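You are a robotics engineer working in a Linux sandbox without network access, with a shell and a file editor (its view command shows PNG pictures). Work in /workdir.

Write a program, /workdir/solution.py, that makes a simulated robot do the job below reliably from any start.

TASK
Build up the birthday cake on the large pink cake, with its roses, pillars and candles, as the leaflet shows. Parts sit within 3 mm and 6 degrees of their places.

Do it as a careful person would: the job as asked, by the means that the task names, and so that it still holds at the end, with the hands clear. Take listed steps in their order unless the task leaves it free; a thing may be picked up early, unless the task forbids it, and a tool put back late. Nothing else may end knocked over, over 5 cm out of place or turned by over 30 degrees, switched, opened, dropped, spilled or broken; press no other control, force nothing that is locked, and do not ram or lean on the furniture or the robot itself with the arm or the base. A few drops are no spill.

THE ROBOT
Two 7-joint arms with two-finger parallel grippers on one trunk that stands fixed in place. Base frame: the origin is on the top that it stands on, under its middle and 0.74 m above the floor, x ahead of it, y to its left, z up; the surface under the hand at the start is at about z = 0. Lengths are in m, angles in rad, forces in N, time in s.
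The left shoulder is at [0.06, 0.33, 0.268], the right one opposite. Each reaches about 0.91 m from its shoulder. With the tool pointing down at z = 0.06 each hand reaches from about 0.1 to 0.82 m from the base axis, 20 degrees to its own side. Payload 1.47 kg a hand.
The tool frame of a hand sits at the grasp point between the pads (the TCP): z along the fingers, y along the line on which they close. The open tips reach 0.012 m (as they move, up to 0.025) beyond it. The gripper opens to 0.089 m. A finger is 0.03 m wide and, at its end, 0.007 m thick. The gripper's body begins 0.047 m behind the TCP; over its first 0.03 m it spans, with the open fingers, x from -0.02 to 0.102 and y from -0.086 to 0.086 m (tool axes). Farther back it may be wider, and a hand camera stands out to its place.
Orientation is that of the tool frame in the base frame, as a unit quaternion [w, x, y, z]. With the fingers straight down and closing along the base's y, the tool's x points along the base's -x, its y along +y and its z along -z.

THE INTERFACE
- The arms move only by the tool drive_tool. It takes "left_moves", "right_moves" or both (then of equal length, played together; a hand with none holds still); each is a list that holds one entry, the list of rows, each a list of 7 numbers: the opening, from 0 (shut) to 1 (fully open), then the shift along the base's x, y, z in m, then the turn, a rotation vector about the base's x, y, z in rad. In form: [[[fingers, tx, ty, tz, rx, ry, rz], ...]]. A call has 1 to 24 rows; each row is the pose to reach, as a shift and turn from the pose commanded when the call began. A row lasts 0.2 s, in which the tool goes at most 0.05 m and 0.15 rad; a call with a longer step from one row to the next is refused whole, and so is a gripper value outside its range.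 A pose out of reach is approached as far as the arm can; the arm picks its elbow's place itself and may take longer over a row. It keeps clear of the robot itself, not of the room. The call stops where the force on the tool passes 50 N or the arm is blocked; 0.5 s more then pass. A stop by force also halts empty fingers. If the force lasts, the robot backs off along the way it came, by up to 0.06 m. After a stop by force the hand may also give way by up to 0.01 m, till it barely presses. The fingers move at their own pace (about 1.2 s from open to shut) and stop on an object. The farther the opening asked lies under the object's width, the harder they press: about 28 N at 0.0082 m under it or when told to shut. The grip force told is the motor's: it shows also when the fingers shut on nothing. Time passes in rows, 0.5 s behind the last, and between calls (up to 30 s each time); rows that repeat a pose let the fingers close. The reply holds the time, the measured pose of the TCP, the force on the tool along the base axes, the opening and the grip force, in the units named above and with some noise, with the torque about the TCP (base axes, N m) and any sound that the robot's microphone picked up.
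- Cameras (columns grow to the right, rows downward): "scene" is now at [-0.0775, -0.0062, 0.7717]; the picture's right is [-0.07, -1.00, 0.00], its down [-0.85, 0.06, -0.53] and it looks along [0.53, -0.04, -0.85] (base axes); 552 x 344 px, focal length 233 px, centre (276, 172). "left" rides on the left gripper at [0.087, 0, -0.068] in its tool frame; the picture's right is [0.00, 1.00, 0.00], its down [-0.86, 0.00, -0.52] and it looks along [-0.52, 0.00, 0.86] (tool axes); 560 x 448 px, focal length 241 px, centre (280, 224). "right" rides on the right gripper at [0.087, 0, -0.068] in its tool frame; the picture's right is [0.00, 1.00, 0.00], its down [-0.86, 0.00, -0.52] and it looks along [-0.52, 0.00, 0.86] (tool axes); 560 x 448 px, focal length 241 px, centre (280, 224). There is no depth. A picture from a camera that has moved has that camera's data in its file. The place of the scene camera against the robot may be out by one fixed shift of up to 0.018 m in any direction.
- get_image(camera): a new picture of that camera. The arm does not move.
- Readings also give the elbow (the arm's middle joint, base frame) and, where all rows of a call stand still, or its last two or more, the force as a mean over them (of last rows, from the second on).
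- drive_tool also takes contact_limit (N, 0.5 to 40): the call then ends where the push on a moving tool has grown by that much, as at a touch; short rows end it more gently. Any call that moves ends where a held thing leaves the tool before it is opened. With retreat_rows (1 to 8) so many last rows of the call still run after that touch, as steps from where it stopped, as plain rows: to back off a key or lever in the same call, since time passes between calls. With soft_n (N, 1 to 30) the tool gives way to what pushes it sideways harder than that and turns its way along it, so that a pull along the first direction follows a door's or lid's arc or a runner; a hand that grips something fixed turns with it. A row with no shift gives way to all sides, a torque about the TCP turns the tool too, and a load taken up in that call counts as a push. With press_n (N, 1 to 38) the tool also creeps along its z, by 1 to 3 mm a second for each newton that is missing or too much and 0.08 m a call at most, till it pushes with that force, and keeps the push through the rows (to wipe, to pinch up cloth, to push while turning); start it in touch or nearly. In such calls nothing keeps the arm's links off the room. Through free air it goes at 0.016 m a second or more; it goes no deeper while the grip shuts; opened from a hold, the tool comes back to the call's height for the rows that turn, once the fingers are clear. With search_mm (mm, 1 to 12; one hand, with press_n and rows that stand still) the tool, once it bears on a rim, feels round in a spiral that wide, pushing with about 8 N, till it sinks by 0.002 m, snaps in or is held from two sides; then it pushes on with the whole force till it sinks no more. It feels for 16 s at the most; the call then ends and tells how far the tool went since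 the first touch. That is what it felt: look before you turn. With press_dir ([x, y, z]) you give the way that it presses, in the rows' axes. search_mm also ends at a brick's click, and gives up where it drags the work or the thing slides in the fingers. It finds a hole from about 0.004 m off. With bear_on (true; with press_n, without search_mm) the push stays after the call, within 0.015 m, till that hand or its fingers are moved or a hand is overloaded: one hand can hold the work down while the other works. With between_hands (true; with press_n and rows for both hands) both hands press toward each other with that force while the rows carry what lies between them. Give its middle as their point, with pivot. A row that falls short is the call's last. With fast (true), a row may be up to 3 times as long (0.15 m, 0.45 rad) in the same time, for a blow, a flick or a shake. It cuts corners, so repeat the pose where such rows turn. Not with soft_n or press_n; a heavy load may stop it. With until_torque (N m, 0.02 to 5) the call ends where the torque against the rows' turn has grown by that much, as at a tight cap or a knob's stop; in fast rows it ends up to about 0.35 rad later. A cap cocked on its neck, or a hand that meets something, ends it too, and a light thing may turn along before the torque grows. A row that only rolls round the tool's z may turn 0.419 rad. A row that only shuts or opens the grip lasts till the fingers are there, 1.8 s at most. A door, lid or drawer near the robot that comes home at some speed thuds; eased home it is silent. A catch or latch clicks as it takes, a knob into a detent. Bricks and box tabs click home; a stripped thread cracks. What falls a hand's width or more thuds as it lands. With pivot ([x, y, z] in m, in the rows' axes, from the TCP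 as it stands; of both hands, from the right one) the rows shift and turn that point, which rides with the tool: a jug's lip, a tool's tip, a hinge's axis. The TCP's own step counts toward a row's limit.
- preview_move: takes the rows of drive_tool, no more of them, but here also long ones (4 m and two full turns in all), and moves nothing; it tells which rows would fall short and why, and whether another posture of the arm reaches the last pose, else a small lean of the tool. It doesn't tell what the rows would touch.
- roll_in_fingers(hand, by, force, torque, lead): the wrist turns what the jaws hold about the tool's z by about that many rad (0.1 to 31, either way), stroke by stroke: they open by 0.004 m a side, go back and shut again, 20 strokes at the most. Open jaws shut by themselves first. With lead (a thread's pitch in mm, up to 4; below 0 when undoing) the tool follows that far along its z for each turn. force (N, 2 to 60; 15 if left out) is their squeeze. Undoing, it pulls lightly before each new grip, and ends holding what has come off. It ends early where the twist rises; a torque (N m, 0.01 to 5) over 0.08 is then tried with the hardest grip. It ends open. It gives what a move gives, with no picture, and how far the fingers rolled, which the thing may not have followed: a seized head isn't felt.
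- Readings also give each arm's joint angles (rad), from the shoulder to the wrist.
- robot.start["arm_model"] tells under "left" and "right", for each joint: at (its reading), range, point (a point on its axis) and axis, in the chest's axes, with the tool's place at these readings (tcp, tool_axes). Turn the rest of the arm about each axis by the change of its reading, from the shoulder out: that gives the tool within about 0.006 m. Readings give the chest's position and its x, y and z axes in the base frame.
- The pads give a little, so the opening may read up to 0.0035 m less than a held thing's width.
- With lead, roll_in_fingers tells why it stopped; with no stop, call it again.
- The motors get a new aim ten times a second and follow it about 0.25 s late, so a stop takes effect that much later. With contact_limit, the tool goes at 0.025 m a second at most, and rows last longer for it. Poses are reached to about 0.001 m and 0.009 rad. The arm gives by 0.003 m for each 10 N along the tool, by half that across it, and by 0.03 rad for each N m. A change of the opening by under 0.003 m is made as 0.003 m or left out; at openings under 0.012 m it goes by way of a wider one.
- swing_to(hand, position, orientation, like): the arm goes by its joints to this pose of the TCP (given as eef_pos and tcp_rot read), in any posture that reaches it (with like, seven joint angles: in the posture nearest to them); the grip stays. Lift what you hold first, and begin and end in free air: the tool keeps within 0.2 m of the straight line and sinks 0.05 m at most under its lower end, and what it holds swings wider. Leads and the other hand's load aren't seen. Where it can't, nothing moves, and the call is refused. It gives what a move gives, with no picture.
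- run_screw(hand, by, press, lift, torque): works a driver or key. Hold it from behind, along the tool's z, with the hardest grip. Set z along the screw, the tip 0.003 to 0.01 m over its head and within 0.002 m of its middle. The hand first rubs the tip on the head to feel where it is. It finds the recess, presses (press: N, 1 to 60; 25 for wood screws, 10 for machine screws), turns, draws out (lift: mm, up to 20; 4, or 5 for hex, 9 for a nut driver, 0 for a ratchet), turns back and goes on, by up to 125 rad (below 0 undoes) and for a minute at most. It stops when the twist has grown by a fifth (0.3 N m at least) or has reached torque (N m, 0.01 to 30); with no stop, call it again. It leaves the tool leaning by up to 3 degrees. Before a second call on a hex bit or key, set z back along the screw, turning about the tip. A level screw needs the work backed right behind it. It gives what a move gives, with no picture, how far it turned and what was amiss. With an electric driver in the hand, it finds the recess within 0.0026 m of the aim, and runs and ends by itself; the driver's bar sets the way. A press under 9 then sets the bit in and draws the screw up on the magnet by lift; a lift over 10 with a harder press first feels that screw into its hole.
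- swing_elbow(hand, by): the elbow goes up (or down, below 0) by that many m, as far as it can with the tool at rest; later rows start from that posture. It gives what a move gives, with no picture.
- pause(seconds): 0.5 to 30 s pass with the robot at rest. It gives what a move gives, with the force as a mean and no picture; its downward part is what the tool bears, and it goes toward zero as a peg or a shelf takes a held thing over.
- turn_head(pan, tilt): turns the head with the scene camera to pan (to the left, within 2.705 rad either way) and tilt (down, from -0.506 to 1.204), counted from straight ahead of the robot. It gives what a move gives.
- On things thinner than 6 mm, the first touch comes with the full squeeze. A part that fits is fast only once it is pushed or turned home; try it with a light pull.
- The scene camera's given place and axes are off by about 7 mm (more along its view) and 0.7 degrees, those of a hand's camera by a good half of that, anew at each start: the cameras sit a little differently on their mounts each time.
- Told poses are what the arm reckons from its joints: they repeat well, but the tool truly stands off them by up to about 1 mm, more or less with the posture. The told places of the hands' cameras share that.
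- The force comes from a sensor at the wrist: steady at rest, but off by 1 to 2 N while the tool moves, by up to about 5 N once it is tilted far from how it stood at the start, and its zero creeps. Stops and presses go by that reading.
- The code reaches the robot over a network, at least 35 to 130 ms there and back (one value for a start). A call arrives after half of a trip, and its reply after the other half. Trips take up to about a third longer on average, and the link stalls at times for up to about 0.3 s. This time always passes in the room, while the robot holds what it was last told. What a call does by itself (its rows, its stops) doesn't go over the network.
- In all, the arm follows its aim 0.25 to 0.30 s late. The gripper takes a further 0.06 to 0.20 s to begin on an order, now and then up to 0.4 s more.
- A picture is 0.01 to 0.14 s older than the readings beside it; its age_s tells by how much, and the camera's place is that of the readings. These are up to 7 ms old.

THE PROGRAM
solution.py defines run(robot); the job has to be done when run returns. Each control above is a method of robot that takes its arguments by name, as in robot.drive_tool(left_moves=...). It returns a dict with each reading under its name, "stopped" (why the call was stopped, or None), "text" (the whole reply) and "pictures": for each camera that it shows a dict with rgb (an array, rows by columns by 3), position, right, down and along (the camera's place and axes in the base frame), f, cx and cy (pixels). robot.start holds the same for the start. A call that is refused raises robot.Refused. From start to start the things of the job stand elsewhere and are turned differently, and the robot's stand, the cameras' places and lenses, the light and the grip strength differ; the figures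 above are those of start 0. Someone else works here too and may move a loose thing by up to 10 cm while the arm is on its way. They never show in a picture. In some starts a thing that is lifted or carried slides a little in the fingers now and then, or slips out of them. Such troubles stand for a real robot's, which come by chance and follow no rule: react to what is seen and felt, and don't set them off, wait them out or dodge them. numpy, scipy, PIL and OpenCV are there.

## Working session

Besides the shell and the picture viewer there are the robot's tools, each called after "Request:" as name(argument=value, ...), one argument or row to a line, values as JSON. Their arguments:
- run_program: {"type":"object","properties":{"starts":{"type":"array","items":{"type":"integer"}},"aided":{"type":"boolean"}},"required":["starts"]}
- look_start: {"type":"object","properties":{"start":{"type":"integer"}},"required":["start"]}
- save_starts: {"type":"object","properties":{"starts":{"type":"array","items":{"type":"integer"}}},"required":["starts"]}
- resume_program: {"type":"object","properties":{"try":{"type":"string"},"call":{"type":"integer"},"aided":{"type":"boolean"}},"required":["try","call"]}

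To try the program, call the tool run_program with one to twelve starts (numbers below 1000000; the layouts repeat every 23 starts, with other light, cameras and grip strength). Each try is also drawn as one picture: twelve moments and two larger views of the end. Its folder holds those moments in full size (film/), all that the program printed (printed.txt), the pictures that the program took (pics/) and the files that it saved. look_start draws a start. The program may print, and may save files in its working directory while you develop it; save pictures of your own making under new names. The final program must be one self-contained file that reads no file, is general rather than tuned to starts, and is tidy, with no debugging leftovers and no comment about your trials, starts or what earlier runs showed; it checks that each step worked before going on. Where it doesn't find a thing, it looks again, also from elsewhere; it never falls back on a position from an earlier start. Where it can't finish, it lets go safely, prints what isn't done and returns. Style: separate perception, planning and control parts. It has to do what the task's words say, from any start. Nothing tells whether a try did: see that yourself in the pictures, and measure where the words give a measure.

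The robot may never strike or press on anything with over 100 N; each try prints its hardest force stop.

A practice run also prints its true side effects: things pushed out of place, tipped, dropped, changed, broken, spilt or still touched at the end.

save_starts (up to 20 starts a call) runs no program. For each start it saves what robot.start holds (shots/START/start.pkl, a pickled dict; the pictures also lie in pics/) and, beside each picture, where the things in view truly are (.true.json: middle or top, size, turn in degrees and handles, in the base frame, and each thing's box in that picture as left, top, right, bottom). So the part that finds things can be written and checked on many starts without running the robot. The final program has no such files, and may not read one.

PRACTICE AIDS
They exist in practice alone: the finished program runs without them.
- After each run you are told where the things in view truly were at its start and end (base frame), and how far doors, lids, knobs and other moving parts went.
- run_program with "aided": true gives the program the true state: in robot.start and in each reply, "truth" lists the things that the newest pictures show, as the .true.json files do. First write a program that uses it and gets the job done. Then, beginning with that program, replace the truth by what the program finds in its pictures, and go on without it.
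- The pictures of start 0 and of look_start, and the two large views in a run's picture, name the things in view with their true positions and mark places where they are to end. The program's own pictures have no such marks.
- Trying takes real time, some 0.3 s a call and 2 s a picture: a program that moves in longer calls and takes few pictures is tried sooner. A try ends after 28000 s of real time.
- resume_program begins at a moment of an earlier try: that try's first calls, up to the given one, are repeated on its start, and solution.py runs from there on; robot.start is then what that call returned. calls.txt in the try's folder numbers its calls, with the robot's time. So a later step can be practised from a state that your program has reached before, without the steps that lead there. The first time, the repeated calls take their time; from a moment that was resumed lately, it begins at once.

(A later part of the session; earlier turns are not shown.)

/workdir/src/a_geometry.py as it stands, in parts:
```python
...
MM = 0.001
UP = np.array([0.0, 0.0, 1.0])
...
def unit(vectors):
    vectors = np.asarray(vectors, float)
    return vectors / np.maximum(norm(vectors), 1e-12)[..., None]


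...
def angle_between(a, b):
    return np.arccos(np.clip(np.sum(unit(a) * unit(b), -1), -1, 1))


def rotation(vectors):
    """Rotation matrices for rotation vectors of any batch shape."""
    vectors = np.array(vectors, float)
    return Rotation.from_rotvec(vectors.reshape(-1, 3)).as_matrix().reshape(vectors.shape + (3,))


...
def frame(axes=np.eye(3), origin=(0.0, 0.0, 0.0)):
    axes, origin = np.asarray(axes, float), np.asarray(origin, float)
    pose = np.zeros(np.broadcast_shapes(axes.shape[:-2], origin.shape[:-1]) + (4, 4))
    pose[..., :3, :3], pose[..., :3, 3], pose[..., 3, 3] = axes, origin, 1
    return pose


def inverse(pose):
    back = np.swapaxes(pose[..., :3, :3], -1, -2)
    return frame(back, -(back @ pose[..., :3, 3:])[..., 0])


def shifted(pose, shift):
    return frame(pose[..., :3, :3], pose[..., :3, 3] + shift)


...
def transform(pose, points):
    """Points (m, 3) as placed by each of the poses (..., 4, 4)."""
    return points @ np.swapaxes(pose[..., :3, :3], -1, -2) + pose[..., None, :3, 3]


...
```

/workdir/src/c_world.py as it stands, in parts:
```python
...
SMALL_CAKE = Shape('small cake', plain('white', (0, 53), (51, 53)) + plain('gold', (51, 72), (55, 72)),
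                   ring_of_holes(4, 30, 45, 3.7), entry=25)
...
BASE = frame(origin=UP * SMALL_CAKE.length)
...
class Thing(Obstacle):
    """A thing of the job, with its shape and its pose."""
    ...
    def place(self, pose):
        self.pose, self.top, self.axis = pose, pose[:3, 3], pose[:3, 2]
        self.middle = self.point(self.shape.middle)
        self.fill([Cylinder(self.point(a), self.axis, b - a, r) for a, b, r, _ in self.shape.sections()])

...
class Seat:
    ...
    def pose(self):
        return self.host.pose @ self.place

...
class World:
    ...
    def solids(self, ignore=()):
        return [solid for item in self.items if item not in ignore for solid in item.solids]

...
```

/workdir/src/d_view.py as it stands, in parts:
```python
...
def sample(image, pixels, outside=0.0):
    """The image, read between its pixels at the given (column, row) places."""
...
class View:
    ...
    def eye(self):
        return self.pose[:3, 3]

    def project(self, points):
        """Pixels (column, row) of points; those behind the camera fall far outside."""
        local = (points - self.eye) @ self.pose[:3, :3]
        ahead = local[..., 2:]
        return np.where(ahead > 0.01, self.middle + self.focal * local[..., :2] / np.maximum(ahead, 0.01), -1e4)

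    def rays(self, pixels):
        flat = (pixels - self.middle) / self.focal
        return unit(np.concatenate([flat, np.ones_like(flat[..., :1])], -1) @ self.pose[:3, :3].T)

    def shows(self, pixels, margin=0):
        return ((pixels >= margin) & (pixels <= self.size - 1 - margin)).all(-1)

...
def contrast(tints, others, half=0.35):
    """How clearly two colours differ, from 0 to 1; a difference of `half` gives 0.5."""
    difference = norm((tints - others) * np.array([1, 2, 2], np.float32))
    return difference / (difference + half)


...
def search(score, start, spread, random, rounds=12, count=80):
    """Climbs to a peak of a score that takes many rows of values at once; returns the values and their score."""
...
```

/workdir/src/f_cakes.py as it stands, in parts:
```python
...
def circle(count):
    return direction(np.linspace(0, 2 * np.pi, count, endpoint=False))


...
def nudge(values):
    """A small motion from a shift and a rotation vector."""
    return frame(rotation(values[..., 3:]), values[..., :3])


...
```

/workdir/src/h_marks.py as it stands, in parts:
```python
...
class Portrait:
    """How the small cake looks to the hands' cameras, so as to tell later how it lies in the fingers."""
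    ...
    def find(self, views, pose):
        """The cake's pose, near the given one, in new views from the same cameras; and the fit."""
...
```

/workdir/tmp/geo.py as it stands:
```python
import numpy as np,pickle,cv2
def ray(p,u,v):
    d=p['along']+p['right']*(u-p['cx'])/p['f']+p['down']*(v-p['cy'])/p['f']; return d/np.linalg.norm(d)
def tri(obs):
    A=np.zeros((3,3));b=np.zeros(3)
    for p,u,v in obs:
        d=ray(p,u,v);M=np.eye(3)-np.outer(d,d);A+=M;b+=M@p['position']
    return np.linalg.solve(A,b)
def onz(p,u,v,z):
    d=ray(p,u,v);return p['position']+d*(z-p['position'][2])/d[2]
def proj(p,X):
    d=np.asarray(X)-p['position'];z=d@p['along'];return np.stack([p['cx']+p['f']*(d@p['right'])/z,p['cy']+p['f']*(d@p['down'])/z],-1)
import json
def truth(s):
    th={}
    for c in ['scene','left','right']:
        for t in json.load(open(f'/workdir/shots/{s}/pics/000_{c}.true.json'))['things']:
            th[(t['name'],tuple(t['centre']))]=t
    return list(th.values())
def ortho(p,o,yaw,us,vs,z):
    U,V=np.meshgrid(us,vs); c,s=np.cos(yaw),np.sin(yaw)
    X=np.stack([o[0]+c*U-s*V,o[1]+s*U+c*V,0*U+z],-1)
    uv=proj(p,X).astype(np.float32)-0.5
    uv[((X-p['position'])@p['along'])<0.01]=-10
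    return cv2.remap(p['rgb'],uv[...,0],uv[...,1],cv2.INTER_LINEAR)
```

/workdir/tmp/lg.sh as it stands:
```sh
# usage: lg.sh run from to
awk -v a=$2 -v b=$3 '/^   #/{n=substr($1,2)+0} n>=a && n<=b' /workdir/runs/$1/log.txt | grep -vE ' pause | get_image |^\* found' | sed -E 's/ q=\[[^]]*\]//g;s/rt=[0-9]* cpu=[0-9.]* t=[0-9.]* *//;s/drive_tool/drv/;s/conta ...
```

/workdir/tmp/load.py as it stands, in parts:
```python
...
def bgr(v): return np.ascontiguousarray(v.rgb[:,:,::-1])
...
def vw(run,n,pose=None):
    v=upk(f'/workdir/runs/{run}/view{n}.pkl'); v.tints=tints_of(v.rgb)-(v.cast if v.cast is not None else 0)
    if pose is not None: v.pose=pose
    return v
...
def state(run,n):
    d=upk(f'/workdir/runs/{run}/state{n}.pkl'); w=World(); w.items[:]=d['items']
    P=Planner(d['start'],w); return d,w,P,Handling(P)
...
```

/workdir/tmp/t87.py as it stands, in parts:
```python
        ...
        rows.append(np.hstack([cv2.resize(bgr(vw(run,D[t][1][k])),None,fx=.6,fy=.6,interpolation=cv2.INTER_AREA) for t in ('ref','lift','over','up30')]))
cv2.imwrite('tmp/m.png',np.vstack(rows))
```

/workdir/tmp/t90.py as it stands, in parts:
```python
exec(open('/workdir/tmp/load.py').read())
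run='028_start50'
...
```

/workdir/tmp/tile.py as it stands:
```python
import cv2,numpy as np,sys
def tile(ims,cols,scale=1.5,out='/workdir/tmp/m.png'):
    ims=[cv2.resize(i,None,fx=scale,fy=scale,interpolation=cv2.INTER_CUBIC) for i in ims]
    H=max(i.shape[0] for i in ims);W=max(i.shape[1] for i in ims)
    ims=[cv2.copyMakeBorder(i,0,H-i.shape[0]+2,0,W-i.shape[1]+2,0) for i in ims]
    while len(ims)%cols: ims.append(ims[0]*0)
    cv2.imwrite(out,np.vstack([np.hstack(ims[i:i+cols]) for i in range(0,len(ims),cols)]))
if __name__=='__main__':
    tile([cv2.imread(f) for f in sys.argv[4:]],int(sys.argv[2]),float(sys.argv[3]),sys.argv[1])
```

```bash
cd /workdir; R=$(ls runs | tail -1); grep -E '^\* (LEAN|weight|INDUCE|NOTE|cradle|locate|MOVED)|TROUBLE|STOPPED' runs/$R/log.txt | sed -E 's/ q=\[[^]]*\]//g;s/rt=[0-9]* cpu=[0-9.]* t=[0-9.]* *//;s/ +/ /g' | cut -c1-170
```

```text
* locate small cake at [0.215 0.125 0.065] err [-0.1 0. -0.5] tilt 0/0
* cradle ['l b-24 t24 w86 c3.2', 'r b-36 t36 w86 c3.1']
* weight -0.84 [ 0.15 -1.26 0.27] [-0.83 -0.53 0.57]
* weight 3.15 [ 1.81 2.32 -1.48] [-1.86 -3.74 -0.83] at [0.215 0.125 0.079] err [1.1 1. 1.4] tilt 0/1
* INDUCE
* MOVED small white cake [0.215 0.125 0.066] [0.213 0.121 0.088] 9 None
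* LEAN 13.3 fit 0.44 base [ 0.9 -0.3 -5.7] at [0.214 0.12 0.083] err [ 0.9 -1.4 -5.2] tilt 13/9
* NOTE lvl
 #560 drive_tool contact_limit=5 left n=14 d=[ 0. 0. -12.5] p=[0.2517, 0.1788, 0.0463] F=[2.4, 3.6, 0.4] w=0.0877 right n=14 d=[ 0. 0. -12.5] p=[0.2098, 0.0586, 0.0308] F
 #561 drive_tool left n=18 d=[ 5.1 9. -13.4] p=[0.2521, 0.1792, 0.045] F=[1.1, 0.2, -1.3] w=0.0844 right n=18 d=[ 0.3 -8.8 3. ] p=[0.2109, 0.0582, 0.0298] F=[-1.7, -2.9, 
!! TROUBLE Setback the small cake did not get onto the spike
* MOVED small white cake [0.213 0.121 0.088] [0.215 0.124 0.066] 0 None
* locate small cake at [0.215 0.124 0.065] err [-0.3 -0.3 -0.5] tilt 0/0
* cradle ['l b30 t30 w86 c2.7', 'r b-36 t36 w86 c3.1']
* weight -1.25 [ 0.22 -1.54 0.52] [-0.54 -0.26 0.73]
 #586 drive_tool contact_limit=14 left n=13 d=[-3.1 -8.5 -0.8] p=[0.2493, 0.1824, 0.0318] F=[2.8, 5.9, 0.31] w=0.0866 right n=13 d=[2.5 9.8 0.5] p=[0.2102, 0.0567, 0.031]
* weight 3.65 [ 1.12 0. -1.5 ] [-1.32 -1.62 -0.9 ] at [0.215 0.123 0.079] err [-0.2 -0.5 0.3] tilt 0/1
* MOVED small white cake [0.215 0.124 0.066] [0.215 0.124 0.079] 1 None
* LEAN 0.7 fit 0.54 base [ 1.4 2.1 -0.7] at [0.216 0.126 0.079] err [ 1.1 1.9 -0.4] tilt 1/1
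* INDUCE
* MOVED small white cake [0.215 0.124 0.079] [0.27 0.15 0.057] 153 None
* LEAN 21.3 fit -0.06 base [ 1.8 -1.6 15.1] at [0.214 0.113 0.246] err [-55.7 -37.3 188.7] tilt 21/153
* LEAN 23.1 fit -0.1 base [ 0.3 0.1 -12.7] at [ 0.475 -0.035 0.217] err [ 205.3 -185.1 159.9] tilt 23/153
* weight -0.06 [-0.3 -1.15 0.17] [-0.61 -0.4 1.14] at [ 0.465 -0.033 0.202] err [ 194.8 -182.7 144.7] tilt 0/153
 #606 drive_tool left n=9 d=[ -0.7 0. -151.9] p=[0.2567, 0.1806, 0.0816] F=[-0.3, -0.3, 2.7] w=0.0866 right n=9 d=[ -0.5 -0. -151.9] p=[0.208, 0.0574, 0.083] F=[-0.7, -0.
 #607 drive_tool contact_limit=5 left n=19 d=[ -0. -0. -17.1] p=[0.2571, 0.1812, 0.0804] F=[-0.6, -0.5, 2.4] w=0.0866 right n=19 d=[ -0. 0. -17.1] p=[0.2096, 0.0587, 0.08
!! TROUBLE Setback the small cake did not get onto the spike
!! TROUBLE Lost a small cake is missing
!! TROUBLE Lost a small cake is missing
!! TROUBLE Lost a small cake is missing
!! TROUBLE Lost a small cake is missing
!! TROUBLE Lost a small cake is missing
!! TROUBLE Lost a small cake is missing
!! TROUBLE Lost a small cake is missing
!! TROUBLE Lost a small cake is missing
!! TROUBLE Lost a small cake is missing
!! TROUBLE Lost a small cake is missing
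```

```bash
cd /workdir; bash tmp/lg.sh 032_start63 544 563 230 | cut -c1-260; grep -n get_image runs/032_start63/log.txt | sed -n 5,12p | cut -c1-80
```

```text
 #544 drv cl=5 left n=11 d=[ -5.5 -8.6 -22.9] p=[0.2567, 0.1867, 0.0305] F=[0.16, -1.2, 0.28] w=0.0858 right n=11 d=[ 0.8 14.3 -20.8] p=[0.2096, 0.0505, 0.0318] F=[-0.79, -0.5, 0.62] w=0.0858
* weight -0.84 [ 0.15 -1.26 0.27] [-0.83 -0.53 0.57]
 #548 drv cl=14 left n=13 d=[-4.4 -9.4 0.2] p=[0.2525, 0.1781, 0.0309] F=[2.21, 5.0, -0.04] w=0.0869 right n=13 d=[2.7 9.4 0.2] p=[0.2108, 0.0575, 0.0306] F=[-2.17, -6.2, 0.16] w=0.0866
 #549 drv left n=8 d=[-0. -0. 14.] p=[0.2519, 0.1775, 0.0445] F=[2.0, 2.6, -1.4] w=0.0866 right n=8 d=[-0. 0. 14.] p=[0.2106, 0.0582, 0.0446] F=[-1.9, -4.1, -0.8] w=0.0866
* weight 3.15 [ 1.81 2.32 -1.48] [-1.86 -3.74 -0.83] at [0.215 0.125 0.079] err [1.1 1. 1.4] tilt 0/1
* INDUCE
 #551 drv left n=13 d=[ 0. 0. 22.] p=[0.2522, 0.1774, 0.0664] F=[1.09, 0.68, -1.13] w=0.0866 right n=13 d=[0. 0. 0.] p=[0.2121, 0.0595, 0.0457] F=[-1.48, -2.07, -1.49] w=0.0858
 #554 drv left n=4 d=[ 0. 0. -3.] p=[0.2524, 0.1775, 0.0636] F=[1.37, 0.86, -1.1] w=0.0866 right n=4 d=[0. 0. 0.] p=[0.212, 0.0594, 0.0455] F=[-1.6, -2.13, -1.58] w=0.0858
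* MOVED small white cake [0.215 0.125 0.066] [0.213 0.121 0.088] 9 None
* LEAN 13.3 fit 0.44 base [ 0.9 -0.3 -5.7] at [0.214 0.12 0.083] err [ 0.9 -1.4 -5.2] tilt 13/9
* NOTE lvl
 #558 drv cl=5 left n=7 d=[-1.1 0.3 5.9] p=[0.2506, 0.1775, 0.0698] F=[2.0, 2.1, -1.1] w=0.0869 right n=7 d=[-1.1 0.4 5.7] p=[0.2104, 0.0591, 0.0515] F=[-2.4, -3.2, -1.5] w=0.0866
 #559 drv cl=5 left n=14 d=[ -0. -0. -12.5] p=[0.2511, 0.1774, 0.0572] F=[1.9, 1.5, -0.4] w=0.0869 right n=14 d=[ 0. 0. -12.5] p=[0.2107, 0.0597, 0.0388] F=[-2.5, -3.6, -1.4] w=0.0866
 #560 drv cl=5 left n=14 d=[ 0. 0. -12.5] p=[0.2517, 0.1788, 0.0463] F=[2.4, 3.6, 0.4] w=0.0877 right n=14 d=[ 0. 0. -12.5] p=[0.2098, 0.0586, 0.0308] F=[-3.8, -5.9, 4.4] w=0.0829 STOPPED r13 as much as was asked; the commanded po
 #561 drv left n=18 d=[ 5.1 9. -13.4] p=[0.2521, 0.1792, 0.045] F=[1.1, 0.2, -1.3] w=0.0844 right n=18 d=[ 0.3 -8.8 3. ] p=[0.2109, 0.0582, 0.0298] F=[-1.7, -2.9, 0.8] w=0.0851 STOPPED stopped in row 3 (left hand): the held thing 
 #562 drv left n=17 d=[ 4.7 8.6 -12.1] p=[0.2567, 0.1874, 0.0332] F=[0.1, -1.0, 0.3] w=0.0866 right n=17 d=[-0.8 -8.4 4. ] p=[0.2102, 0.0503, 0.0332] F=[-0.6, -0.6, 0.5] w=0.0844
 #563 drv left n=7 d=[12.2 18.9 50.1] p=[0.2684, 0.2068, 0.0828] F=[0.1, -1.2, -0.3] w=0.0866 right n=7 d=[ -2.4 -32.9 45.1] p=[0.2081, 0.0169, 0.0788] F=[-1.0, -0.8, 0.5] w=0.0844
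!! TROUBLE Setback the small cake did not get onto the spike
== STATE 563 small cake 1 t=851.2 rt=112
31:   #546 get_image rt=55 cpu=0.0 t=None camera=left {'taken': ''}
32:   #547 get_image rt=56 cpu=0.0 t=None camera=right {'taken': ''}
43:   #556 get_image rt=82 cpu=0.0 t=None camera=left {'taken': ''}
45:   #557 get_image rt=83 cpu=0.0 t=None camera=right {'taken': ''}
59:   #567 get_image rt=116 cpu=0.0 t=None camera=left {'taken': ''}
63:   #570 get_image rt=121 cpu=0.0 t=None camera=right {'taken': ''}
69:   #573 get_image rt=125 cpu=0.0 t=None camera=left {'taken': ''}
72:   #576 get_image rt=130 cpu=0.0 t=None camera=right {'taken': ''}
```

```bash
cd /workdir; cat > tmp/t91.py <<'EOF'
exec(open('/workdir/tmp/load.py').read())
run='032_start63'; d=state(run,523)[0]; small=d['scout']['small']; R=np.random.default_rng(0)
small.place(shifted(small.pose,np.array([.215,.125,.093])-small.top))
V0=[vw(run,n) for n in (546,547)]; V1=[vw(run,n) for n in (556,557)]
P=Portrait(V0,small,R); pose=shifted(small.pose,UP*.0235)
for k in range(4):
    p,f=P.find(V1,pose); print(np.degrees(angle_between(p[:3,2],-UP)),p[:3,3]+p[:3,2]*.0275,f)
ims=[]
for V,q in ((V0,small.pose),(V1,p)):
    row=[]
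    for v,(pts,t) in zip(V,P.marks):
        im=bgr(v)
        for x in v.project(transform(q,pts)): cv2.circle(im,tuple(np.round(x).astype(int)),1,(255,0,0),-1)
        row.append(im)
    ims.append(np.hstack(row))
cv2.imwrite('tmp/m.png',np.vstack(ims))
EOF
python3 tmp/t91.py
```

```text
13.687298039888203 [0.2137 0.1198 0.0831] 0.421348150334315
13.713558322256693 [0.2137 0.1198 0.0831] 0.4213980943764424
13.693958591899007 [0.2137 0.1198 0.0831] 0.42129172338382637
13.852268039904677 [0.2139 0.1197 0.0828] 0.42183123891338964
```

View /workdir/tmp/m.png

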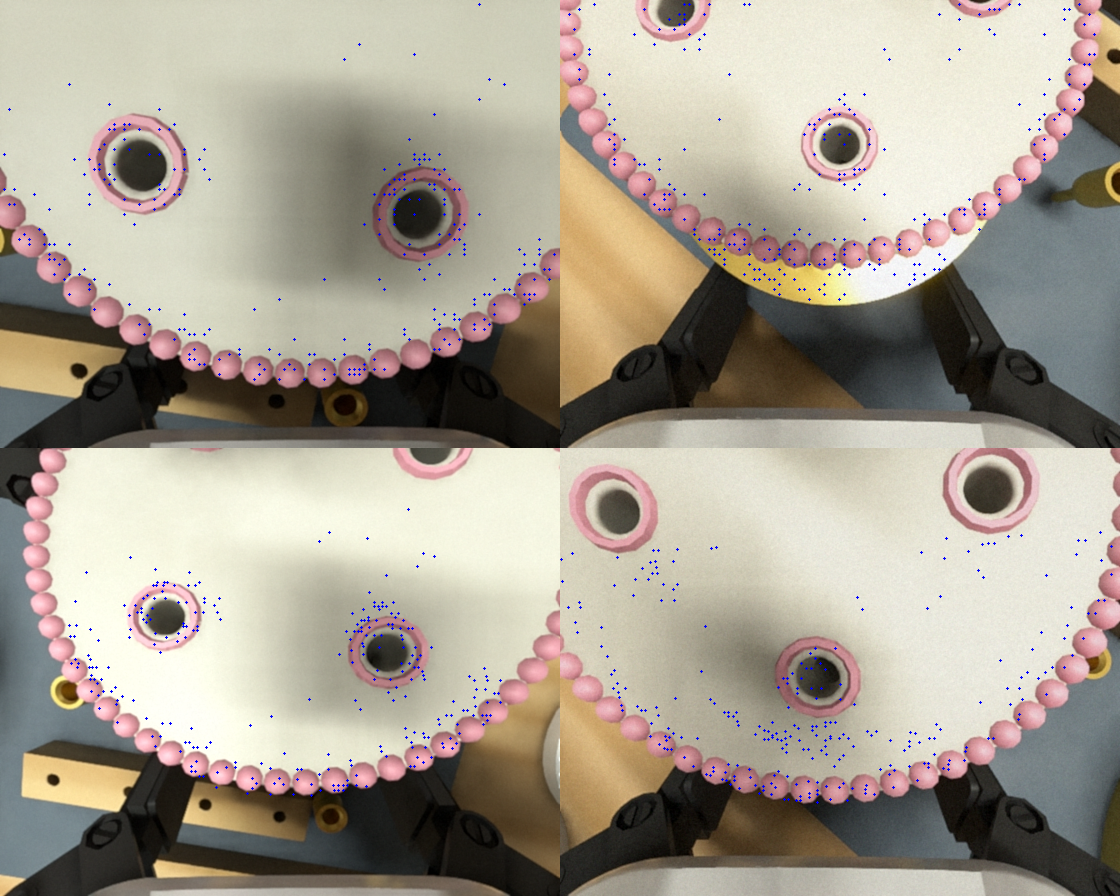

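```bash
cd /workdir; cat >> tmp/t91.py <<'EOF'
def score(poses):
    out=[]
    for view,(points,tints) in zip(V1,P.marks):
        pixels=view.project(transform(poses,points)); unlike=contrast((sample(view.tints,pixels)-tints)*[0.2,1,1],0,0.5); out.append(((0.5-unlike)*view.shows(pixels)).mean(1))
    return np.array(out)
u=unit(np.array([.2524-.212,.1775-.0594,0])); Rr=rotation(np.cross(u,UP)*np.radians(8.7)); ax=Rr@small.pose[:3,:3]; T=frame(ax,np.array([.213,.121,.0875])-ax[:,2]*.0275)
print(score(np.array([T,p])))
v,f=search(lambda v:score(T@BASE@nudge(v)@inverse(BASE)).sum(0),np.zeros(6),P.SPREAD/4,R,20); q=T@BASE@nudge(v)@inverse(BASE); print(v,f,score(q[None]),np.degrees(angle_between(q[:3,2],-UP)),q[:3,3]+q[:3,2]*.0275)
print([v.eye for v in V0],[v.eye for v in V1],[(pts[:,2]>.002).mean() for pts,t in P.marks])
EOF
python3 tmp/t91.py | tail -6
```

```text
13.852268039904677 [0.2139 0.1197 0.0828] 0.42183123891338964
[[0.0424 0.2563]
 [0.1148 0.1707]]
[ 0.     -0.      0.005   0.053  -0.0173 -0.0065] 0.41311937518733843 [[0.2558]
 [0.1573]] 11.88371212732334 [0.2126 0.1203 0.0823]
[array([0.23  , 0.1403, 0.1299]), array([0.2142, 0.0761, 0.137 ])] [array([0.2258, 0.1311, 0.163 ]), array([0.2173, 0.0854, 0.1507])] [np.float64(0.0), np.float64(0.19666666666666666)]
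```

```bash
cd /workdir; cat >> tmp/t91.py <<'EOF'
print('---')
for k in (0,1,slice(0,2)):
    res=[]
    for i in range(12):
        v,f=search(lambda v:np.atleast_2d(score(T@BASE@nudge(v)@inverse(BASE))[k]).sum(0),R.normal(size=6)*P.SPREAD*.3,P.SPREAD/4,R,25); q=T@BASE@nudge(v)@inverse(BASE)
        res.append((round(f,3),round(np.degrees(angle_between(q[:3,2],-UP)),1),np.round(q[:3,3]+q[:3,2]*.0275,4).tolist(),round(np.degrees(v[5]),1)))
    print(k,str(sorted(res)[::-1][:3]).replace('np.float64',''))
print([ (t['centre'],t['tilt']) for v in V0+V1 for t in v.truth if 'small white' in t['name']])
EOF
python3 tmp/t91.py | sed -n '/---/,$p'
```

```text
---
0 [((0.316), (3.1), [0.2108, 0.115, 0.0889], (-0.4)), ((0.312), (4.9), [0.2112, 0.1157, 0.088], (-1.1)), ((0.311), (4.1), [0.2112, 0.1156, 0.0882], (-1.3))]
1 [((0.218), (8.5), [0.2159, 0.1224, 0.0868], (2.9)), ((0.216), (8.9), [0.2158, 0.1225, 0.0872], (2.9)), ((0.213), (8.6), [0.2149, 0.1226, 0.0869], (1.7))]
slice(0, 2, None) [((0.427), (14.0), [0.2139, 0.1197, 0.0827], (0.3)), ((0.427), (14.0), [0.2139, 0.1197, 0.0827], (0.3)), ((0.427), (13.8), [0.2139, 0.1196, 0.0828], (0.3))]
[([0.215, 0.125, 0.066], 0), ([0.215, 0.125, 0.066], 0), ([0.213, 0.121, 0.088], 9), ([0.213, 0.121, 0.088], 9)]
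```

```bash
cd /workdir; cat > tmp/t92.py <<'EOF'
exec(open('/workdir/tmp/load.py').read())
run='032_start63'
for ns,px in (((546,547),([(141,165),(418,214)],[(280,145),(116,8)])),((556,557),([(164,169),(388,204)],[(59,62),(428,40),(258,229)]))):
    V=[vw(run,n) for n in ns]
    for v,p in zip(V,px):
        r=v.rays(np.array(p,float)); print(v.hand,v.eye,v.focal,np.degrees(angle_between(v.pose[:3,2],-UP)).round(1),v.tool[:3,3])
        for z in ((.093,) if ns[0]==546 else (.112,.115,.118)): print('  ',z,np.round((v.eye+r*((z-v.eye[2])/r[:,2:]))[:,:2]*1000,1).tolist())
EOF
python3 tmp/t92.py
```

```text
left [0.23   0.1403 0.1299] 240.7 7.2 [0.2566 0.1867 0.0305]
   0.093 [[244.7, 125.4], [213.8, 155.0]]
right [0.2142 0.0761 0.137 ] 240.7 4.5 [0.2096 0.0505 0.0318]
   0.093 [[215.4, 94.4], [184.7, 124.3]]
left [0.2258 0.1311 0.163 ] 240.7 7.2 [0.2524 0.1775 0.0636]
   0.112 [[242.8, 113.8], [207.8, 145.8]]
   0.115 [[241.8, 114.8], [208.9, 144.9]]
   0.118 [[240.8, 115.8], [209.9, 144.1]]
right [0.2173 0.0854 0.1507] 240.7 4.3 [0.212  0.0594 0.0456]
   0.112 [[180.9, 118.2], [244.1, 118.1], [213.6, 87.6]]
   0.115 [[183.7, 115.7], [242.0, 115.6], [213.9, 87.5]]
   0.118 [[186.6, 113.1], [239.9, 113.0], [214.1, 87.3]]
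```

```bash
cd /workdir; cat > tmp/t93.py <<'EOF'
exec(open('/workdir/tmp/load.py').read())
run='032_start63'; d=state(run,523)[0]; small=d['scout']['small']; R=np.random.default_rng(0)
p0=shifted(small.pose,np.array([.2147,.1248,.093])-small.top)
V0=[vw(run,n) for n in (546,547)]; V1=[vw(run,n) for n in (556,557)]
for off in (0,1,2,3,4):
  for board in (1,0):
    c=Thing(SMALL_CAKE,shifted(p0,UP*off*MM))
    if not board: c.solids=c.solids[:1]
    P=Portrait(V0,c,R); p,f=P.find(V1,shifted(c.pose,UP*.0235)); print(off,board,np.degrees(angle_between(p[:3,2],-UP)).round(1),p[:3,3]+p[:3,2]*(.0275+off*MM),round(f,3))
EOF
python3 tmp/t93.py
```

```text
0 1 11.8 [0.2121 0.1204 0.082 ] 0.394
0 0 13.8 [0.2134 0.1199 0.0838] 0.487
1 1 13.8 [0.2143 0.12   0.0827] 0.392
1 0 13.9 [0.2143 0.1198 0.0832] 0.463
2 1 14.7 [0.2143 0.1204 0.0834] 0.368
2 0 13.0 [0.2107 0.1211 0.0822] 0.404
3 1 14.5 [0.2152 0.1206 0.0829] 0.348
3 0 13.1 [0.2126 0.1218 0.0824] 0.375
4 1 13.3 [0.2132 0.122  0.0825] 0.32
4 0 15.5 [0.2146 0.1214 0.0826] 0.367
```

```bash
cd /workdir; cat > tmp/t94.py <<'EOF'
exec(open('/workdir/tmp/load.py').read())
def rings(v):
    m=((v.tints[...,1]-np.median(v.tints[100:300,200:400,1]))>.09).astype(np.uint8); out=[]
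    C,Hh=cv2.findContours(m,cv2.RETR_CCOMP,cv2.CHAIN_APPROX_NONE)
    for c,h in zip(C,Hh[0]):
        if h[2]>=0 and h[3]<0 and 150<len(c)<400:
            e=cv2.fitEllipse(c)
            if abs(cv2.contourArea(c)/(np.pi*e[1][0]*e[1][1]/4)-1)<.03: out.append((np.array(e[0]),np.mean(e[1])/2))
    return out
run='032_start63'
for ns in ((546,547),(556,557)):
    for n in ns:
        v=vw(run,n)
        for c,r in rings(v):
            ray=(np.r_[(c-v.middle)/v.focal,1]); P=v.eye+v.pose[:3,:3]@ray*7.3*MM*v.focal/r
            print(n,v.hand,c.round(1),round(r,1),np.round(P*1000,1))
        print('   tool',v.tool[:3,3],v.tool[:3,2],v.tool[:3,1])
EOF
python3 tmp/t94.py; grep -E '#(545|555) ' runs/032_start63/log.txt | cut -c1-200;  grep -E '#(544|548|554) ' runs/032_start63/log.txt | grep -o 'q=\[[^]]*\]'
```

```text
546 left [419.8 213.8] 48.1 [213.8 154.9  93.6]
546 left [138.  163.5] 49.8 [244.6 125.3  93.7]
   tool [0.2566 0.1867 0.0305] [-0.2274 -0.3366 -0.9138] [-0.8297  0.5582  0.0009]
547 right [279.2 143.9] 37.8 [215.2  95.1  91.9]
   tool [0.2096 0.0505 0.0318] [ 0.0432  0.587  -0.8084] [ 0.9976 -0.0691  0.0031]
556 left [387.8 204.2] 38.7 [209.8 144.2 117.5]
556 left [164.  168.1] 35.5 [242.6 113.8 112.5]
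   tool [0.2524 0.1775 0.0636] [-0.2239 -0.3383 -0.914 ] [-0.8322  0.5544 -0.0013]
557 right [257.4 228.6] 42.3 [213.2  87.9 109.2]
557 right [53.2 59.9] 44.4 [181.4 117.3 113.6]
557 right [430.6  40.1] 46.8 [242.3 115.4 115.2]
   tool [0.212  0.0594 0.0456] [ 0.0334  0.5845 -0.8107] [ 0.998  -0.0634 -0.0046]
   #545 pause rt=54 cpu=0.0 t=820.2 seconds=0.5
   #555 pause rt=81 cpu=0.0 t=834.9 seconds=0.5
q=[0.37, -0.2, 0.03, 2.94, 0.76, 0.63, -2.44]
q=[0.85, 0.32, 0.06, 2.82, -0.56, -0.62, -0.04]
q=[0.4, -0.2, 0.04, 2.95, 0.78, 0.62, -2.42]
q=[0.83, 0.34, 0.08, 2.79, -0.59, -0.6, -0.01]
q=[0.35, -0.36, 0.05, 2.95, 0.66, 0.75, -2.29]
q=[0.8, 0.27, 0.1, 2.79, -0.65, -0.54, 0.05]
```

```bash
cd /workdir && ls src tmp | head -150 && wc -l src/*.py && cat src/t_bear.py
```

```text
src:
a_geometry.py
b_robot.py
c_world.py
d_view.py
e_scene.py
f_cakes.py
g_parts.py
h_marks.py
m_plan.py
n_grasp.py
o_cradle.py
r_motion.py
s_scout.py
t_bear.py
u_job.py
z_run.py

tmp:
all.sh
base.py
build.sh
cal0.pkl
cal1.pkl
cal11.pkl
cal13.pkl
cal18.pkl
cal19.pkl
cal2.pkl
cal3.pkl
cal4.pkl
cal6.pkl
cal7.pkl
cal9.pkl
cand.pkl
dev.py
devlog.py
dry.py
e.py
e1.py
e10.py
e2.py
e3.py
e4.py
e5.py
e6.py
e7.py
e8.py
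e9.py
ed.py
exp_survey.py
fake.py
final_v1.py
g_old.py
geo.py
insp.py
kin.py
l0.png
l1.png
lay0.pkl
lay1.pkl
lay11.pkl
lay13.pkl
lay18.pkl
lay19.pkl
lay2.pkl
lay3.pkl
lay4.pkl
lay6.pkl
lay7.pkl
lay9.pkl
lg.sh
load.py
m.png
m2.png
mont.py
mos.npy
o1
o1.txt
o2
o2.txt
parts0.pkl
parts1.pkl
parts11.pkl
parts13.pkl
parts18.pkl
parts19.pkl
parts2.pkl
parts3.pkl
parts4.pkl
parts6.pkl
parts7.pkl
parts9.pkl
planeview.py
r0.py
r1.py
r2.py
r3.py
res.sh
s.png
src_bak1
src_bak2
src_bak3
src_bak4
src_bak5
sum.py
sw.pkl
t1.py
t10.py
t11.py
t12.py
t13.py
t14.py
t15.py
t16.py
t17.py
t2.py
t20.py
t21.py
t22.py
t23.py
t24.py
t25.py
t26.py
t27.py
t28.py
t29.py
t3.py
t30.py
t31.py
t32.py
t33.py
t34.py
t35.py
t36.py
t37.py
t38.py
t39.py
t4.py
t40.py
t41.py
t42.py
t43.py
t44.py
t45.py
t46.py
t47.py
t48.py
t49.py
t5.py
   205 src/a_geometry.py
   135 src/b_robot.py
   262 src/c_world.py
   139 src/d_view.py
    72 src/e_scene.py
   108 src/f_cakes.py
   188 src/g_parts.py
   153 src/h_marks.py
   201 src/m_plan.py
   277 src/n_grasp.py
    92 src/o_cradle.py
   212 src/r_motion.py
   331 src/s_scout.py
   130 src/t_bear.py
   356 src/u_job.py
     9 src/z_run.py
  2870 total
# ======================================================================================
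# Control: the small cake
# ======================================================================================

LEAST_WEIGHT, PORTRAIT_FIT = 1.7, 0.15
SLIGHT_LEAN, MOST_LEAN = np.radians([4, 6])


class Bearer:
    """Carries the small cake on the fingers of both hands, which touch nothing but its board."""

    def __init__(self, arms, cake, plan):
        self.arms, self.cake, self.way, self.moves = arms, cake, plan.way, plan.moves
        self.holds, self.tare, self.portrait = {}, 0.0, None

    def mount(self):
        """Brings the cake onto the spike, or else back to where it stood; tells whether it got there.

        The cake slowly creeps in the fingers, so it is carried briskly.
        """
        self.approach()
        self.slip_under()
        lifted, aloft = raised(self.way[:1], [14 * MM, (self.way[-2] - self.way[0])[2, 3]])[0]
        self.carry(lifted, 2 * MM)
        home = self.way[0]
        if self.weight() > LEAST_WEIGHT and self.sits_well():
            self.carry(aloft)
            self.keep_level()
            self.carry(self.way[-2])
            if self.thread():
                home = self.way[-1]
            else:
                for pose in (self.way[-2], aloft, lifted):
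                    self.carry(pose)
        self.set_down(home)
        return home[2, 3] > lifted[2, 3]

    def pose(self):
        """Where the hands bear the cake."""
        return blend(*(self.arms.pose(hand) @ hold for hand, hold in self.holds.items()), 0.5)

    def note_pose(self, pose):
        self.holds = {hand: inverse(self.arms.pose(hand)) @ pose for hand in HANDS}

    def look(self):
        """How far the cake truly leans, its pose once it is set level, and the tool poses for that."""
        pose, fit = self.portrait.find([self.arms.picture(hand) for hand in HANDS], self.pose())
        pose = pose if fit > PORTRAIT_FIT else self.pose()
        return angle_between(pose[:3, 2], -UP), *righted(pose, {hand: self.arms.pose(hand) for hand in HANDS})

    def sits_well(self):
        """Whether the cake has come up level. If it has slid, it is brought back over its stand."""
        lifted = self.pose()
        lean, pose, _ = self.look()
        if lean > MOST_LEAN:
            self.note_pose(pose)
            self.carry(lifted, 1 * MM, contact_limit=5)
        return lean <= MOST_LEAN

    def keep_level(self):
        """Sets the cake level if it has slid in the fingers, for the more it leans, the faster it slides."""
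        for _ in range(3):
            lean, pose, tools = self.look()
            if lean < SLIGHT_LEAN:
                return
            self.arms.slide_all(tools, 2 * MM, 1)
            self.note_pose(pose)

    def weight(self):
        self.arms.rest()
        return -sum(self.arms.force(hand)[2] for hand in HANDS) - self.tare

    def carry(self, goal, pace=20 * MM, **options):
        for _ in range(4):
            if not (self.arms.bear(self.pose(), goal, pace, **options) and self.arms.was_false_alarm()):
                return

    def bring_to(self, height, pace, **options):
        self.carry(shifted(self.pose(), UP * (height - self.pose()[2, 3])), pace, **options)

    def approach(self):
        """Takes both hands to their places beside the cake."""
        for move in self.moves:
            self.arms.grip(move.hand, move.opening)
        for first, second in (self.moves[::-1], self.moves):
            self.arms.go(first.hand, first.tool, first.joints[0])
            with contextlib.suppress(NoWay):
                return self.arms.go(second.hand, second.tool, second.joints[0], may_shift_other=False)
        raise NoWay('no free way for both arms')

    def slip_under(self):
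        """Slides the fingers down beside the cake's board, and then in under its rim."""
        tools = {move.hand: self.cake.pose @ inverse(move.hold) for move in self.moves}
        clear = {hand: outward(tool, self.cake.pose, RIM_SLACK) for hand, tool in tools.items()}
        for back, pace in ((25 * MM, 10 * MM), (0, 3 * MM)):
            if self.arms.slide_all({hand: drawn_back(tool, back) for hand, tool in clear.items()}, pace, 2, contact_limit=5):
                self.arms.slide_all({move.hand: move.tool for move in self.moves}, 10 * MM)
                raise Setback('the fingers met something on their way under the small cake')
        self.tare = self.weight()
        self.portrait = Portrait([self.arms.picture(hand) for hand in HANDS], self.cake, self.arms.planner.random)
        sides = {hand: unit((tool - self.cake.pose)[:3, 3] * [1, 1, 0]) for hand, tool in tools.items()}
        squeezed = {hand: shifted(tools[hand], SQUEEZE * unit(sides[OTHER[hand]] - sides[hand])) for hand in HANDS}
        self.arms.slide_all(squeezed, 1 * MM, 2, contact_limit=14)
        self.note_pose(self.cake.pose)

    def thread(self):
        """Lowers the cake over the spike's tip. If the tip takes its weight, it has missed, and it tries beside that."""
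        home = self.way[-1]
        tip = home[2, 3] + SMALL_CAKE.entry
        for shift in [np.zeros(3), *(3.5 * MM * circle(6))]:
            self.keep_level()
            self.carry(shifted(home, shift + UP * (SMALL_CAKE.entry + 7 * MM)), 6 * MM)
            full = self.weight()
            if full < LEAST_WEIGHT:
                break
            self.bring_to(tip - 6 * MM, 1.2 * MM, contact_limit=5)
            if self.weight() > 0.35 * full:
                return True
            self.bring_to(tip + 7 * MM, 1.5 * MM)
        return False

    def set_down(self, home):
        """Lowers the cake till it stands, and draws the fingers out from under it."""
        self.bring_to(home[2, 3] - 1 * MM, 1 * MM, contact_limit=5)
        self.cake.place(home)
        clear = {move.hand: outward(self.pose() @ inverse(move.hold), home, RIM_SLACK + 1 * MM) for move in self.moves}
        self.arms.slide_all(clear, 1 * MM, 1)
        self.arms.slide_all({hand: drawn_back(tool, STAND_OFF) for hand, tool in clear.items()}, 8 * MM)
```

```bash
cd /workdir && cat src/h_marks.py && cat tmp/r2.py && cat tmp/res.sh tmp/build.sh
```

```text
# ======================================================================================
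# Perception: a part over its seat
# ======================================================================================

class Landmarks:
    """The free holes of a cake and the parts on it; those near the focus count most."""

    def __init__(self, cake, holes, parts, focus):
        self.centres, self.bores = cake.holes()[holes], cake.shape.bores[holes]
        self.top, self.parts, self.focus = cake.top, parts, focus

    def weight(self, point):
        return 1 / (1 + (norm(point - self.focus) / 0.045) ** 2)

    def evidence(self, view, motions):
        """How well the view bears out each motion (n, 4, 4) of the cake, and how much of the marks it shows."""
        total, shown = np.zeros(len(motions)), 0.0
        width = max(0.6 * MM, 0.9 * norm(view.eye - self.focus) / view.focal)
        for centre, bore in zip(self.centres, self.bores):
            rings = centre + np.array([bore - width, bore + width])[:, None, None] * circle(24)
            seen = view.sees(transform(motions, rings[1])) * self.weight(centre) / 24
            inner, outer = (sample(view.tints, view.project(transform(motions, ring)))[..., 0] for ring in rings)
            total += (np.sqrt(np.clip(1 - np.exp(inner - outer), 0, 0.6)) * seen).sum(1) - 0.15 * seen.sum(1)
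            shown += seen.sum(1).mean()
        for part in self.parts:
            poses, weight = motions @ part.pose, 0.4 * self.weight(part.middle)
            support, seen = outline_of(part.shape).evidence(view, poses[:, :3, 3], poses[:, :3, 2], 1.0)
            total, shown = total + weight * support, shown + weight * seen.mean()
        return total, shown

    def offset(self, view, span=5 * MM):
        """How far, across the line of sight, the marks show from where they should; the fit; and how much shows."""
        across, shift = axes_along(self.focus - view.eye)[:, :2], np.zeros(3)
        for half in (span, 1.2 * MM):
            shifts = shift + grid(*[np.linspace(-half, half, 13)] * 2) @ across.T
            total, shown = self.evidence(view, frame(origin=shifts))
            weights = np.maximum(total - total.max() + 0.08 * abs(total.max()), 0) + 1e-12
            shift = shifts[total.argmax()] if half == span else weights @ shifts / weights.sum()
        return shift, total.max() / (shown + 0.1), shown

    def motion(self, views, span, turn, rise, random):
        """The motion of the cake, by about that shift, turn and rise at most, that the views bear out best; and the fit."""
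        def motions(values):
            return frame(about(2, values[..., 3]), self.top + values[..., :3]) @ frame(origin=-self.top)

        def score(values):
            return sum(self.evidence(view, motions(values))[0] for view in views)

        steps = np.array([2.5 * MM, 2.5 * MM, 3 * MM, 3 * MM / norm(self.centres - self.top).max(initial=0.075)])
        counts = np.floor(np.array([span, span, rise, turn]) / steps)
        tries = grid(*(np.arange(-count, count + 1) for count in counts)) * steps
        best = tries[np.concatenate([score(some) for some in np.array_split(tries, 1 + len(tries) // 2000)]).argmax()]
        values, total = search(score, best, steps * [0.5, 0.5, 0.5 if rise else 1e-4, 0.5], random, 7, 60)
        return motions(values), total / (0.1 + sum(self.evidence(view, motions(values[None]))[1] for view in views))


def common_shift(views, offsets, focus):
    """The level shift of a cake that best explains the offsets seen in the views."""
    across = np.vstack([axes_along(focus - view.eye)[:, :2].T for view in views])
    seen = np.sum(across * np.repeat(offsets, 2, 0), 1)
    return np.r_[np.linalg.solve(across[:, :2].T @ across[:, :2] + 0.05 * np.eye(2), across[:, :2].T @ seen), 0]


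def fit_held(shape, views, pose, tool, random, trust):
    """The pose of a part in a hand. It is taken to have slid only if that fits better by `trust`.

    A pillar, whose ends look much alike, is also tried the other way round.
    """
    fitter, across = Fitter(shape, views, random), tool[:3, 1]
    pad = transform(tool, UP[None] * (finger_reach(0.02) - 8 * MM))[0]
    pad = pose[:3, 3] + pose[:3, 2] * np.clip((pad - pose[:3, 3]) @ pose[:3, 2], 0, shape.length)
    tight, loose = np.array([[0.8 * MM, 0.5 * MM, 0.8 * MM, 0.02, 0.012], [5.5 * MM, 0.7 * MM, 5.5 * MM, 0.27, 0.02]])

    def unpack(values):
        turns = rotation(values[:, 3:] @ [across, np.cross(across, pose[:3, 2])])
        return pad + turns @ (pose[:3, 3] - pad) + values[:, :3] @ tool[:3, :3].T, turns @ pose[:3, 2]

    def score(values, scale, spread=1.0):
        return fitter.support(*unpack(values), spread)[0] - 0.01 * norm(values / scale) ** 2

    shifts = np.arange(-5, 6) * 2 * MM
    slides = grid(shifts, [0], shifts, np.radians(np.arange(-40, 41, 4)), [0])
    kept = search(functools.partial(score, scale=tight), np.zeros(5), tight, random, 8)
    slid = search(functools.partial(score, scale=loose), slides[score(slides, loose, 1.6).argmax()], 1.4 * tight, random, 10)
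    tops, axes = unpack((slid if slid[1] > kept[1] + trust else kept)[0][None])
    found = frame(axes_along(axes[0], pose[:3, 0]), tops[0])
    if shape is PILLAR:
        other, support, _ = fitter.refine(shape.reversed(found), 1.5 * MM, 0.02, 0.02)
        if support > max(slid[1], kept[1]) + 0.1:
            return other
    return found


def height_over_seat(views, seat):
    """How far a part that stands in a seat is from home, and the fit."""
    heights = np.arange(-3 * MM, seat.shape.entry, 0.25 * MM)
    tops = seat.pose[:3, 3] + np.outer(heights, UP)
    total, seen = Fitter(seat.shape, views, None).support(tops, np.tile(-UP, (len(tops), 1)))
    fits = ndimage.gaussian_filter1d(total / (seen + 0.25), 1.5)
    return heights[fits.argmax()], fits.max()


def turn_to_feet(views, plate):
    """The pose of a held plate, turned about its axis so that its feet lie where they show from the side; and the fit."""
    turns, total, seen = np.radians(np.arange(-45, 45, 0.5)), 0, 0.5
    feet = transform(plate @ frame(about(2, turns)), FEET).reshape(-1, 3)
    for view in views:
        shifts = grid(np.arange(-6, 7) * 0.7 * MM, np.arange(-6, 7) * MM) @ axes_along(plate[:3, 3] - view.eye, plate[:3, 2])[:, [1, 0]].T
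        body = outline_of(PLATE).evidence(view, plate[:3, 3] + shifts, np.tile(plate[:3, 2], (len(shifts), 1)), 1.0)[0]
        likely = np.argsort(-body)[:12]
        found = np.array([outline_of(FOOT).evidence(view, feet + shift, np.tile(plate[:3, 2], (len(feet), 1)), 1.0, True)
                          for shift in shifts[likely]]).reshape(len(likely), 2, -1, 4).sum(3)
        total, seen = total + (found[:, 0] + body[likely, None] - body.max()).max(0), seen + found[:, 1].mean()
    fits = ndimage.gaussian_filter1d(total / seen, 1.5, mode='wrap')
    return plate @ frame(about(2, turns[fits.argmax()])), fits.max() - np.median(fits)


class Portrait:
    """How the small cake looks to the hands' cameras, so as to tell later how it lies in the fingers."""

    SPREAD = np.array([2 * MM, 2 * MM, 3 * MM, 0.1, 0.1, 0.02])

    def __init__(self, views, cake, random):
        self.marks, self.random = [], random
        for view in views:
            pixels = grid(*(np.arange(4.0, size - 4, 5) for size in view.size))
            rays = view.rays(pixels)
            depths = np.min([solid.hit(view.eye, rays) for solid in cake.solids], 0)
            points = view.eye + rays * np.minimum(depths, 1)[:, None]
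            fine, coarse = (cv2.GaussianBlur(view.tints[..., 1:], (0, 0), blur) for blur in (2, 12))
            detail = sample(norm(fine - coarse), pixels) * ((depths < 1) & view.past().sees(points)) + 1e-9
            chosen = random.choice(len(pixels), 300, p=detail / detail.sum())
            self.marks.append((transform(inverse(cake.pose), points[chosen]), sample(view.tints, pixels[chosen])))

    def find(self, views, pose):
        """The cake's pose, near the given one, in new views from the same cameras; and the fit."""
        def poses(values):
            return pose @ BASE @ nudge(values) @ inverse(BASE)

        def score(values):
            total = -5e-4 * norm(values / self.SPREAD) ** 2
            for view, (points, tints) in zip(views, self.marks):
                pixels = view.project(transform(poses(values), points))
                unlike = contrast((sample(view.tints, pixels) - tints) * [0.2, 1, 1], 0, 0.5)
                total += ((0.5 - unlike) * view.shows(pixels)).mean(1)
            return total

        slides = grid([0], [0], np.arange(-2, 3) * 4 * MM, *[np.radians(np.arange(-15, 16, 3))] * 2, [0])
        found = [search(score, start, self.SPREAD / 2, self.random, 14) for start in (np.zeros(6), slides[score(slides).argmax()])]
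        values, fit = max(found, key=lambda entry: entry[1])
        return poses(values), fit


def run(robot):
    b=begin(robot,RESUME); A=b.arms; seen=[]
    def diff(d): A.slide_all({'left':shifted(A.pose('left'),UP*d*MM/2),'right':shifted(A.pose('right'),-UP*d*MM/2)},2*MM,2)
    def first(B):
        if not seen:
            seen.append(1); log('* INDUCE'); A.slide_all({'left':shifted(A.pose('left'),UP*22*MM),'right':A.pose('right')},2*MM,2); A.rest(); A.rest()
            A.slide_all({'left':shifted(A.pose('left'),-UP*3*MM),'right':A.pose('right')},2*MM,2)
    def second(B):
        if len(seen)==1:
            seen.append(1); log('* INDUCE'); diff(-30); A.robot.pause(seconds=6); diff(14)
    hook(Bearer,'sits_well',before=first); hook(Bearer,'keep_level',before=second)
    try: b.complete(b.scout.seats[3])
    except Exception: log(traceback.format_exc()); print(traceback.format_exc()[-300:])
    b.finish(); print(b.undone())
# usage: res.sh run state
echo "RESUME='/workdir/runs/$1/state$2.pkl'" > /workdir/tmp/r0.py; bash /workdir/tmp/build.sh tmp/devlog.py tmp/dev.py tmp/r0.py tmp/r2.py
#!/bin/bash
# usage: build.sh [extra files]  -> solution.py
cd /workdir; cat src/[a-x]_*.py "$@" > solution.py; python3 -m py_compile solution.py && wc -l solution.py
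```

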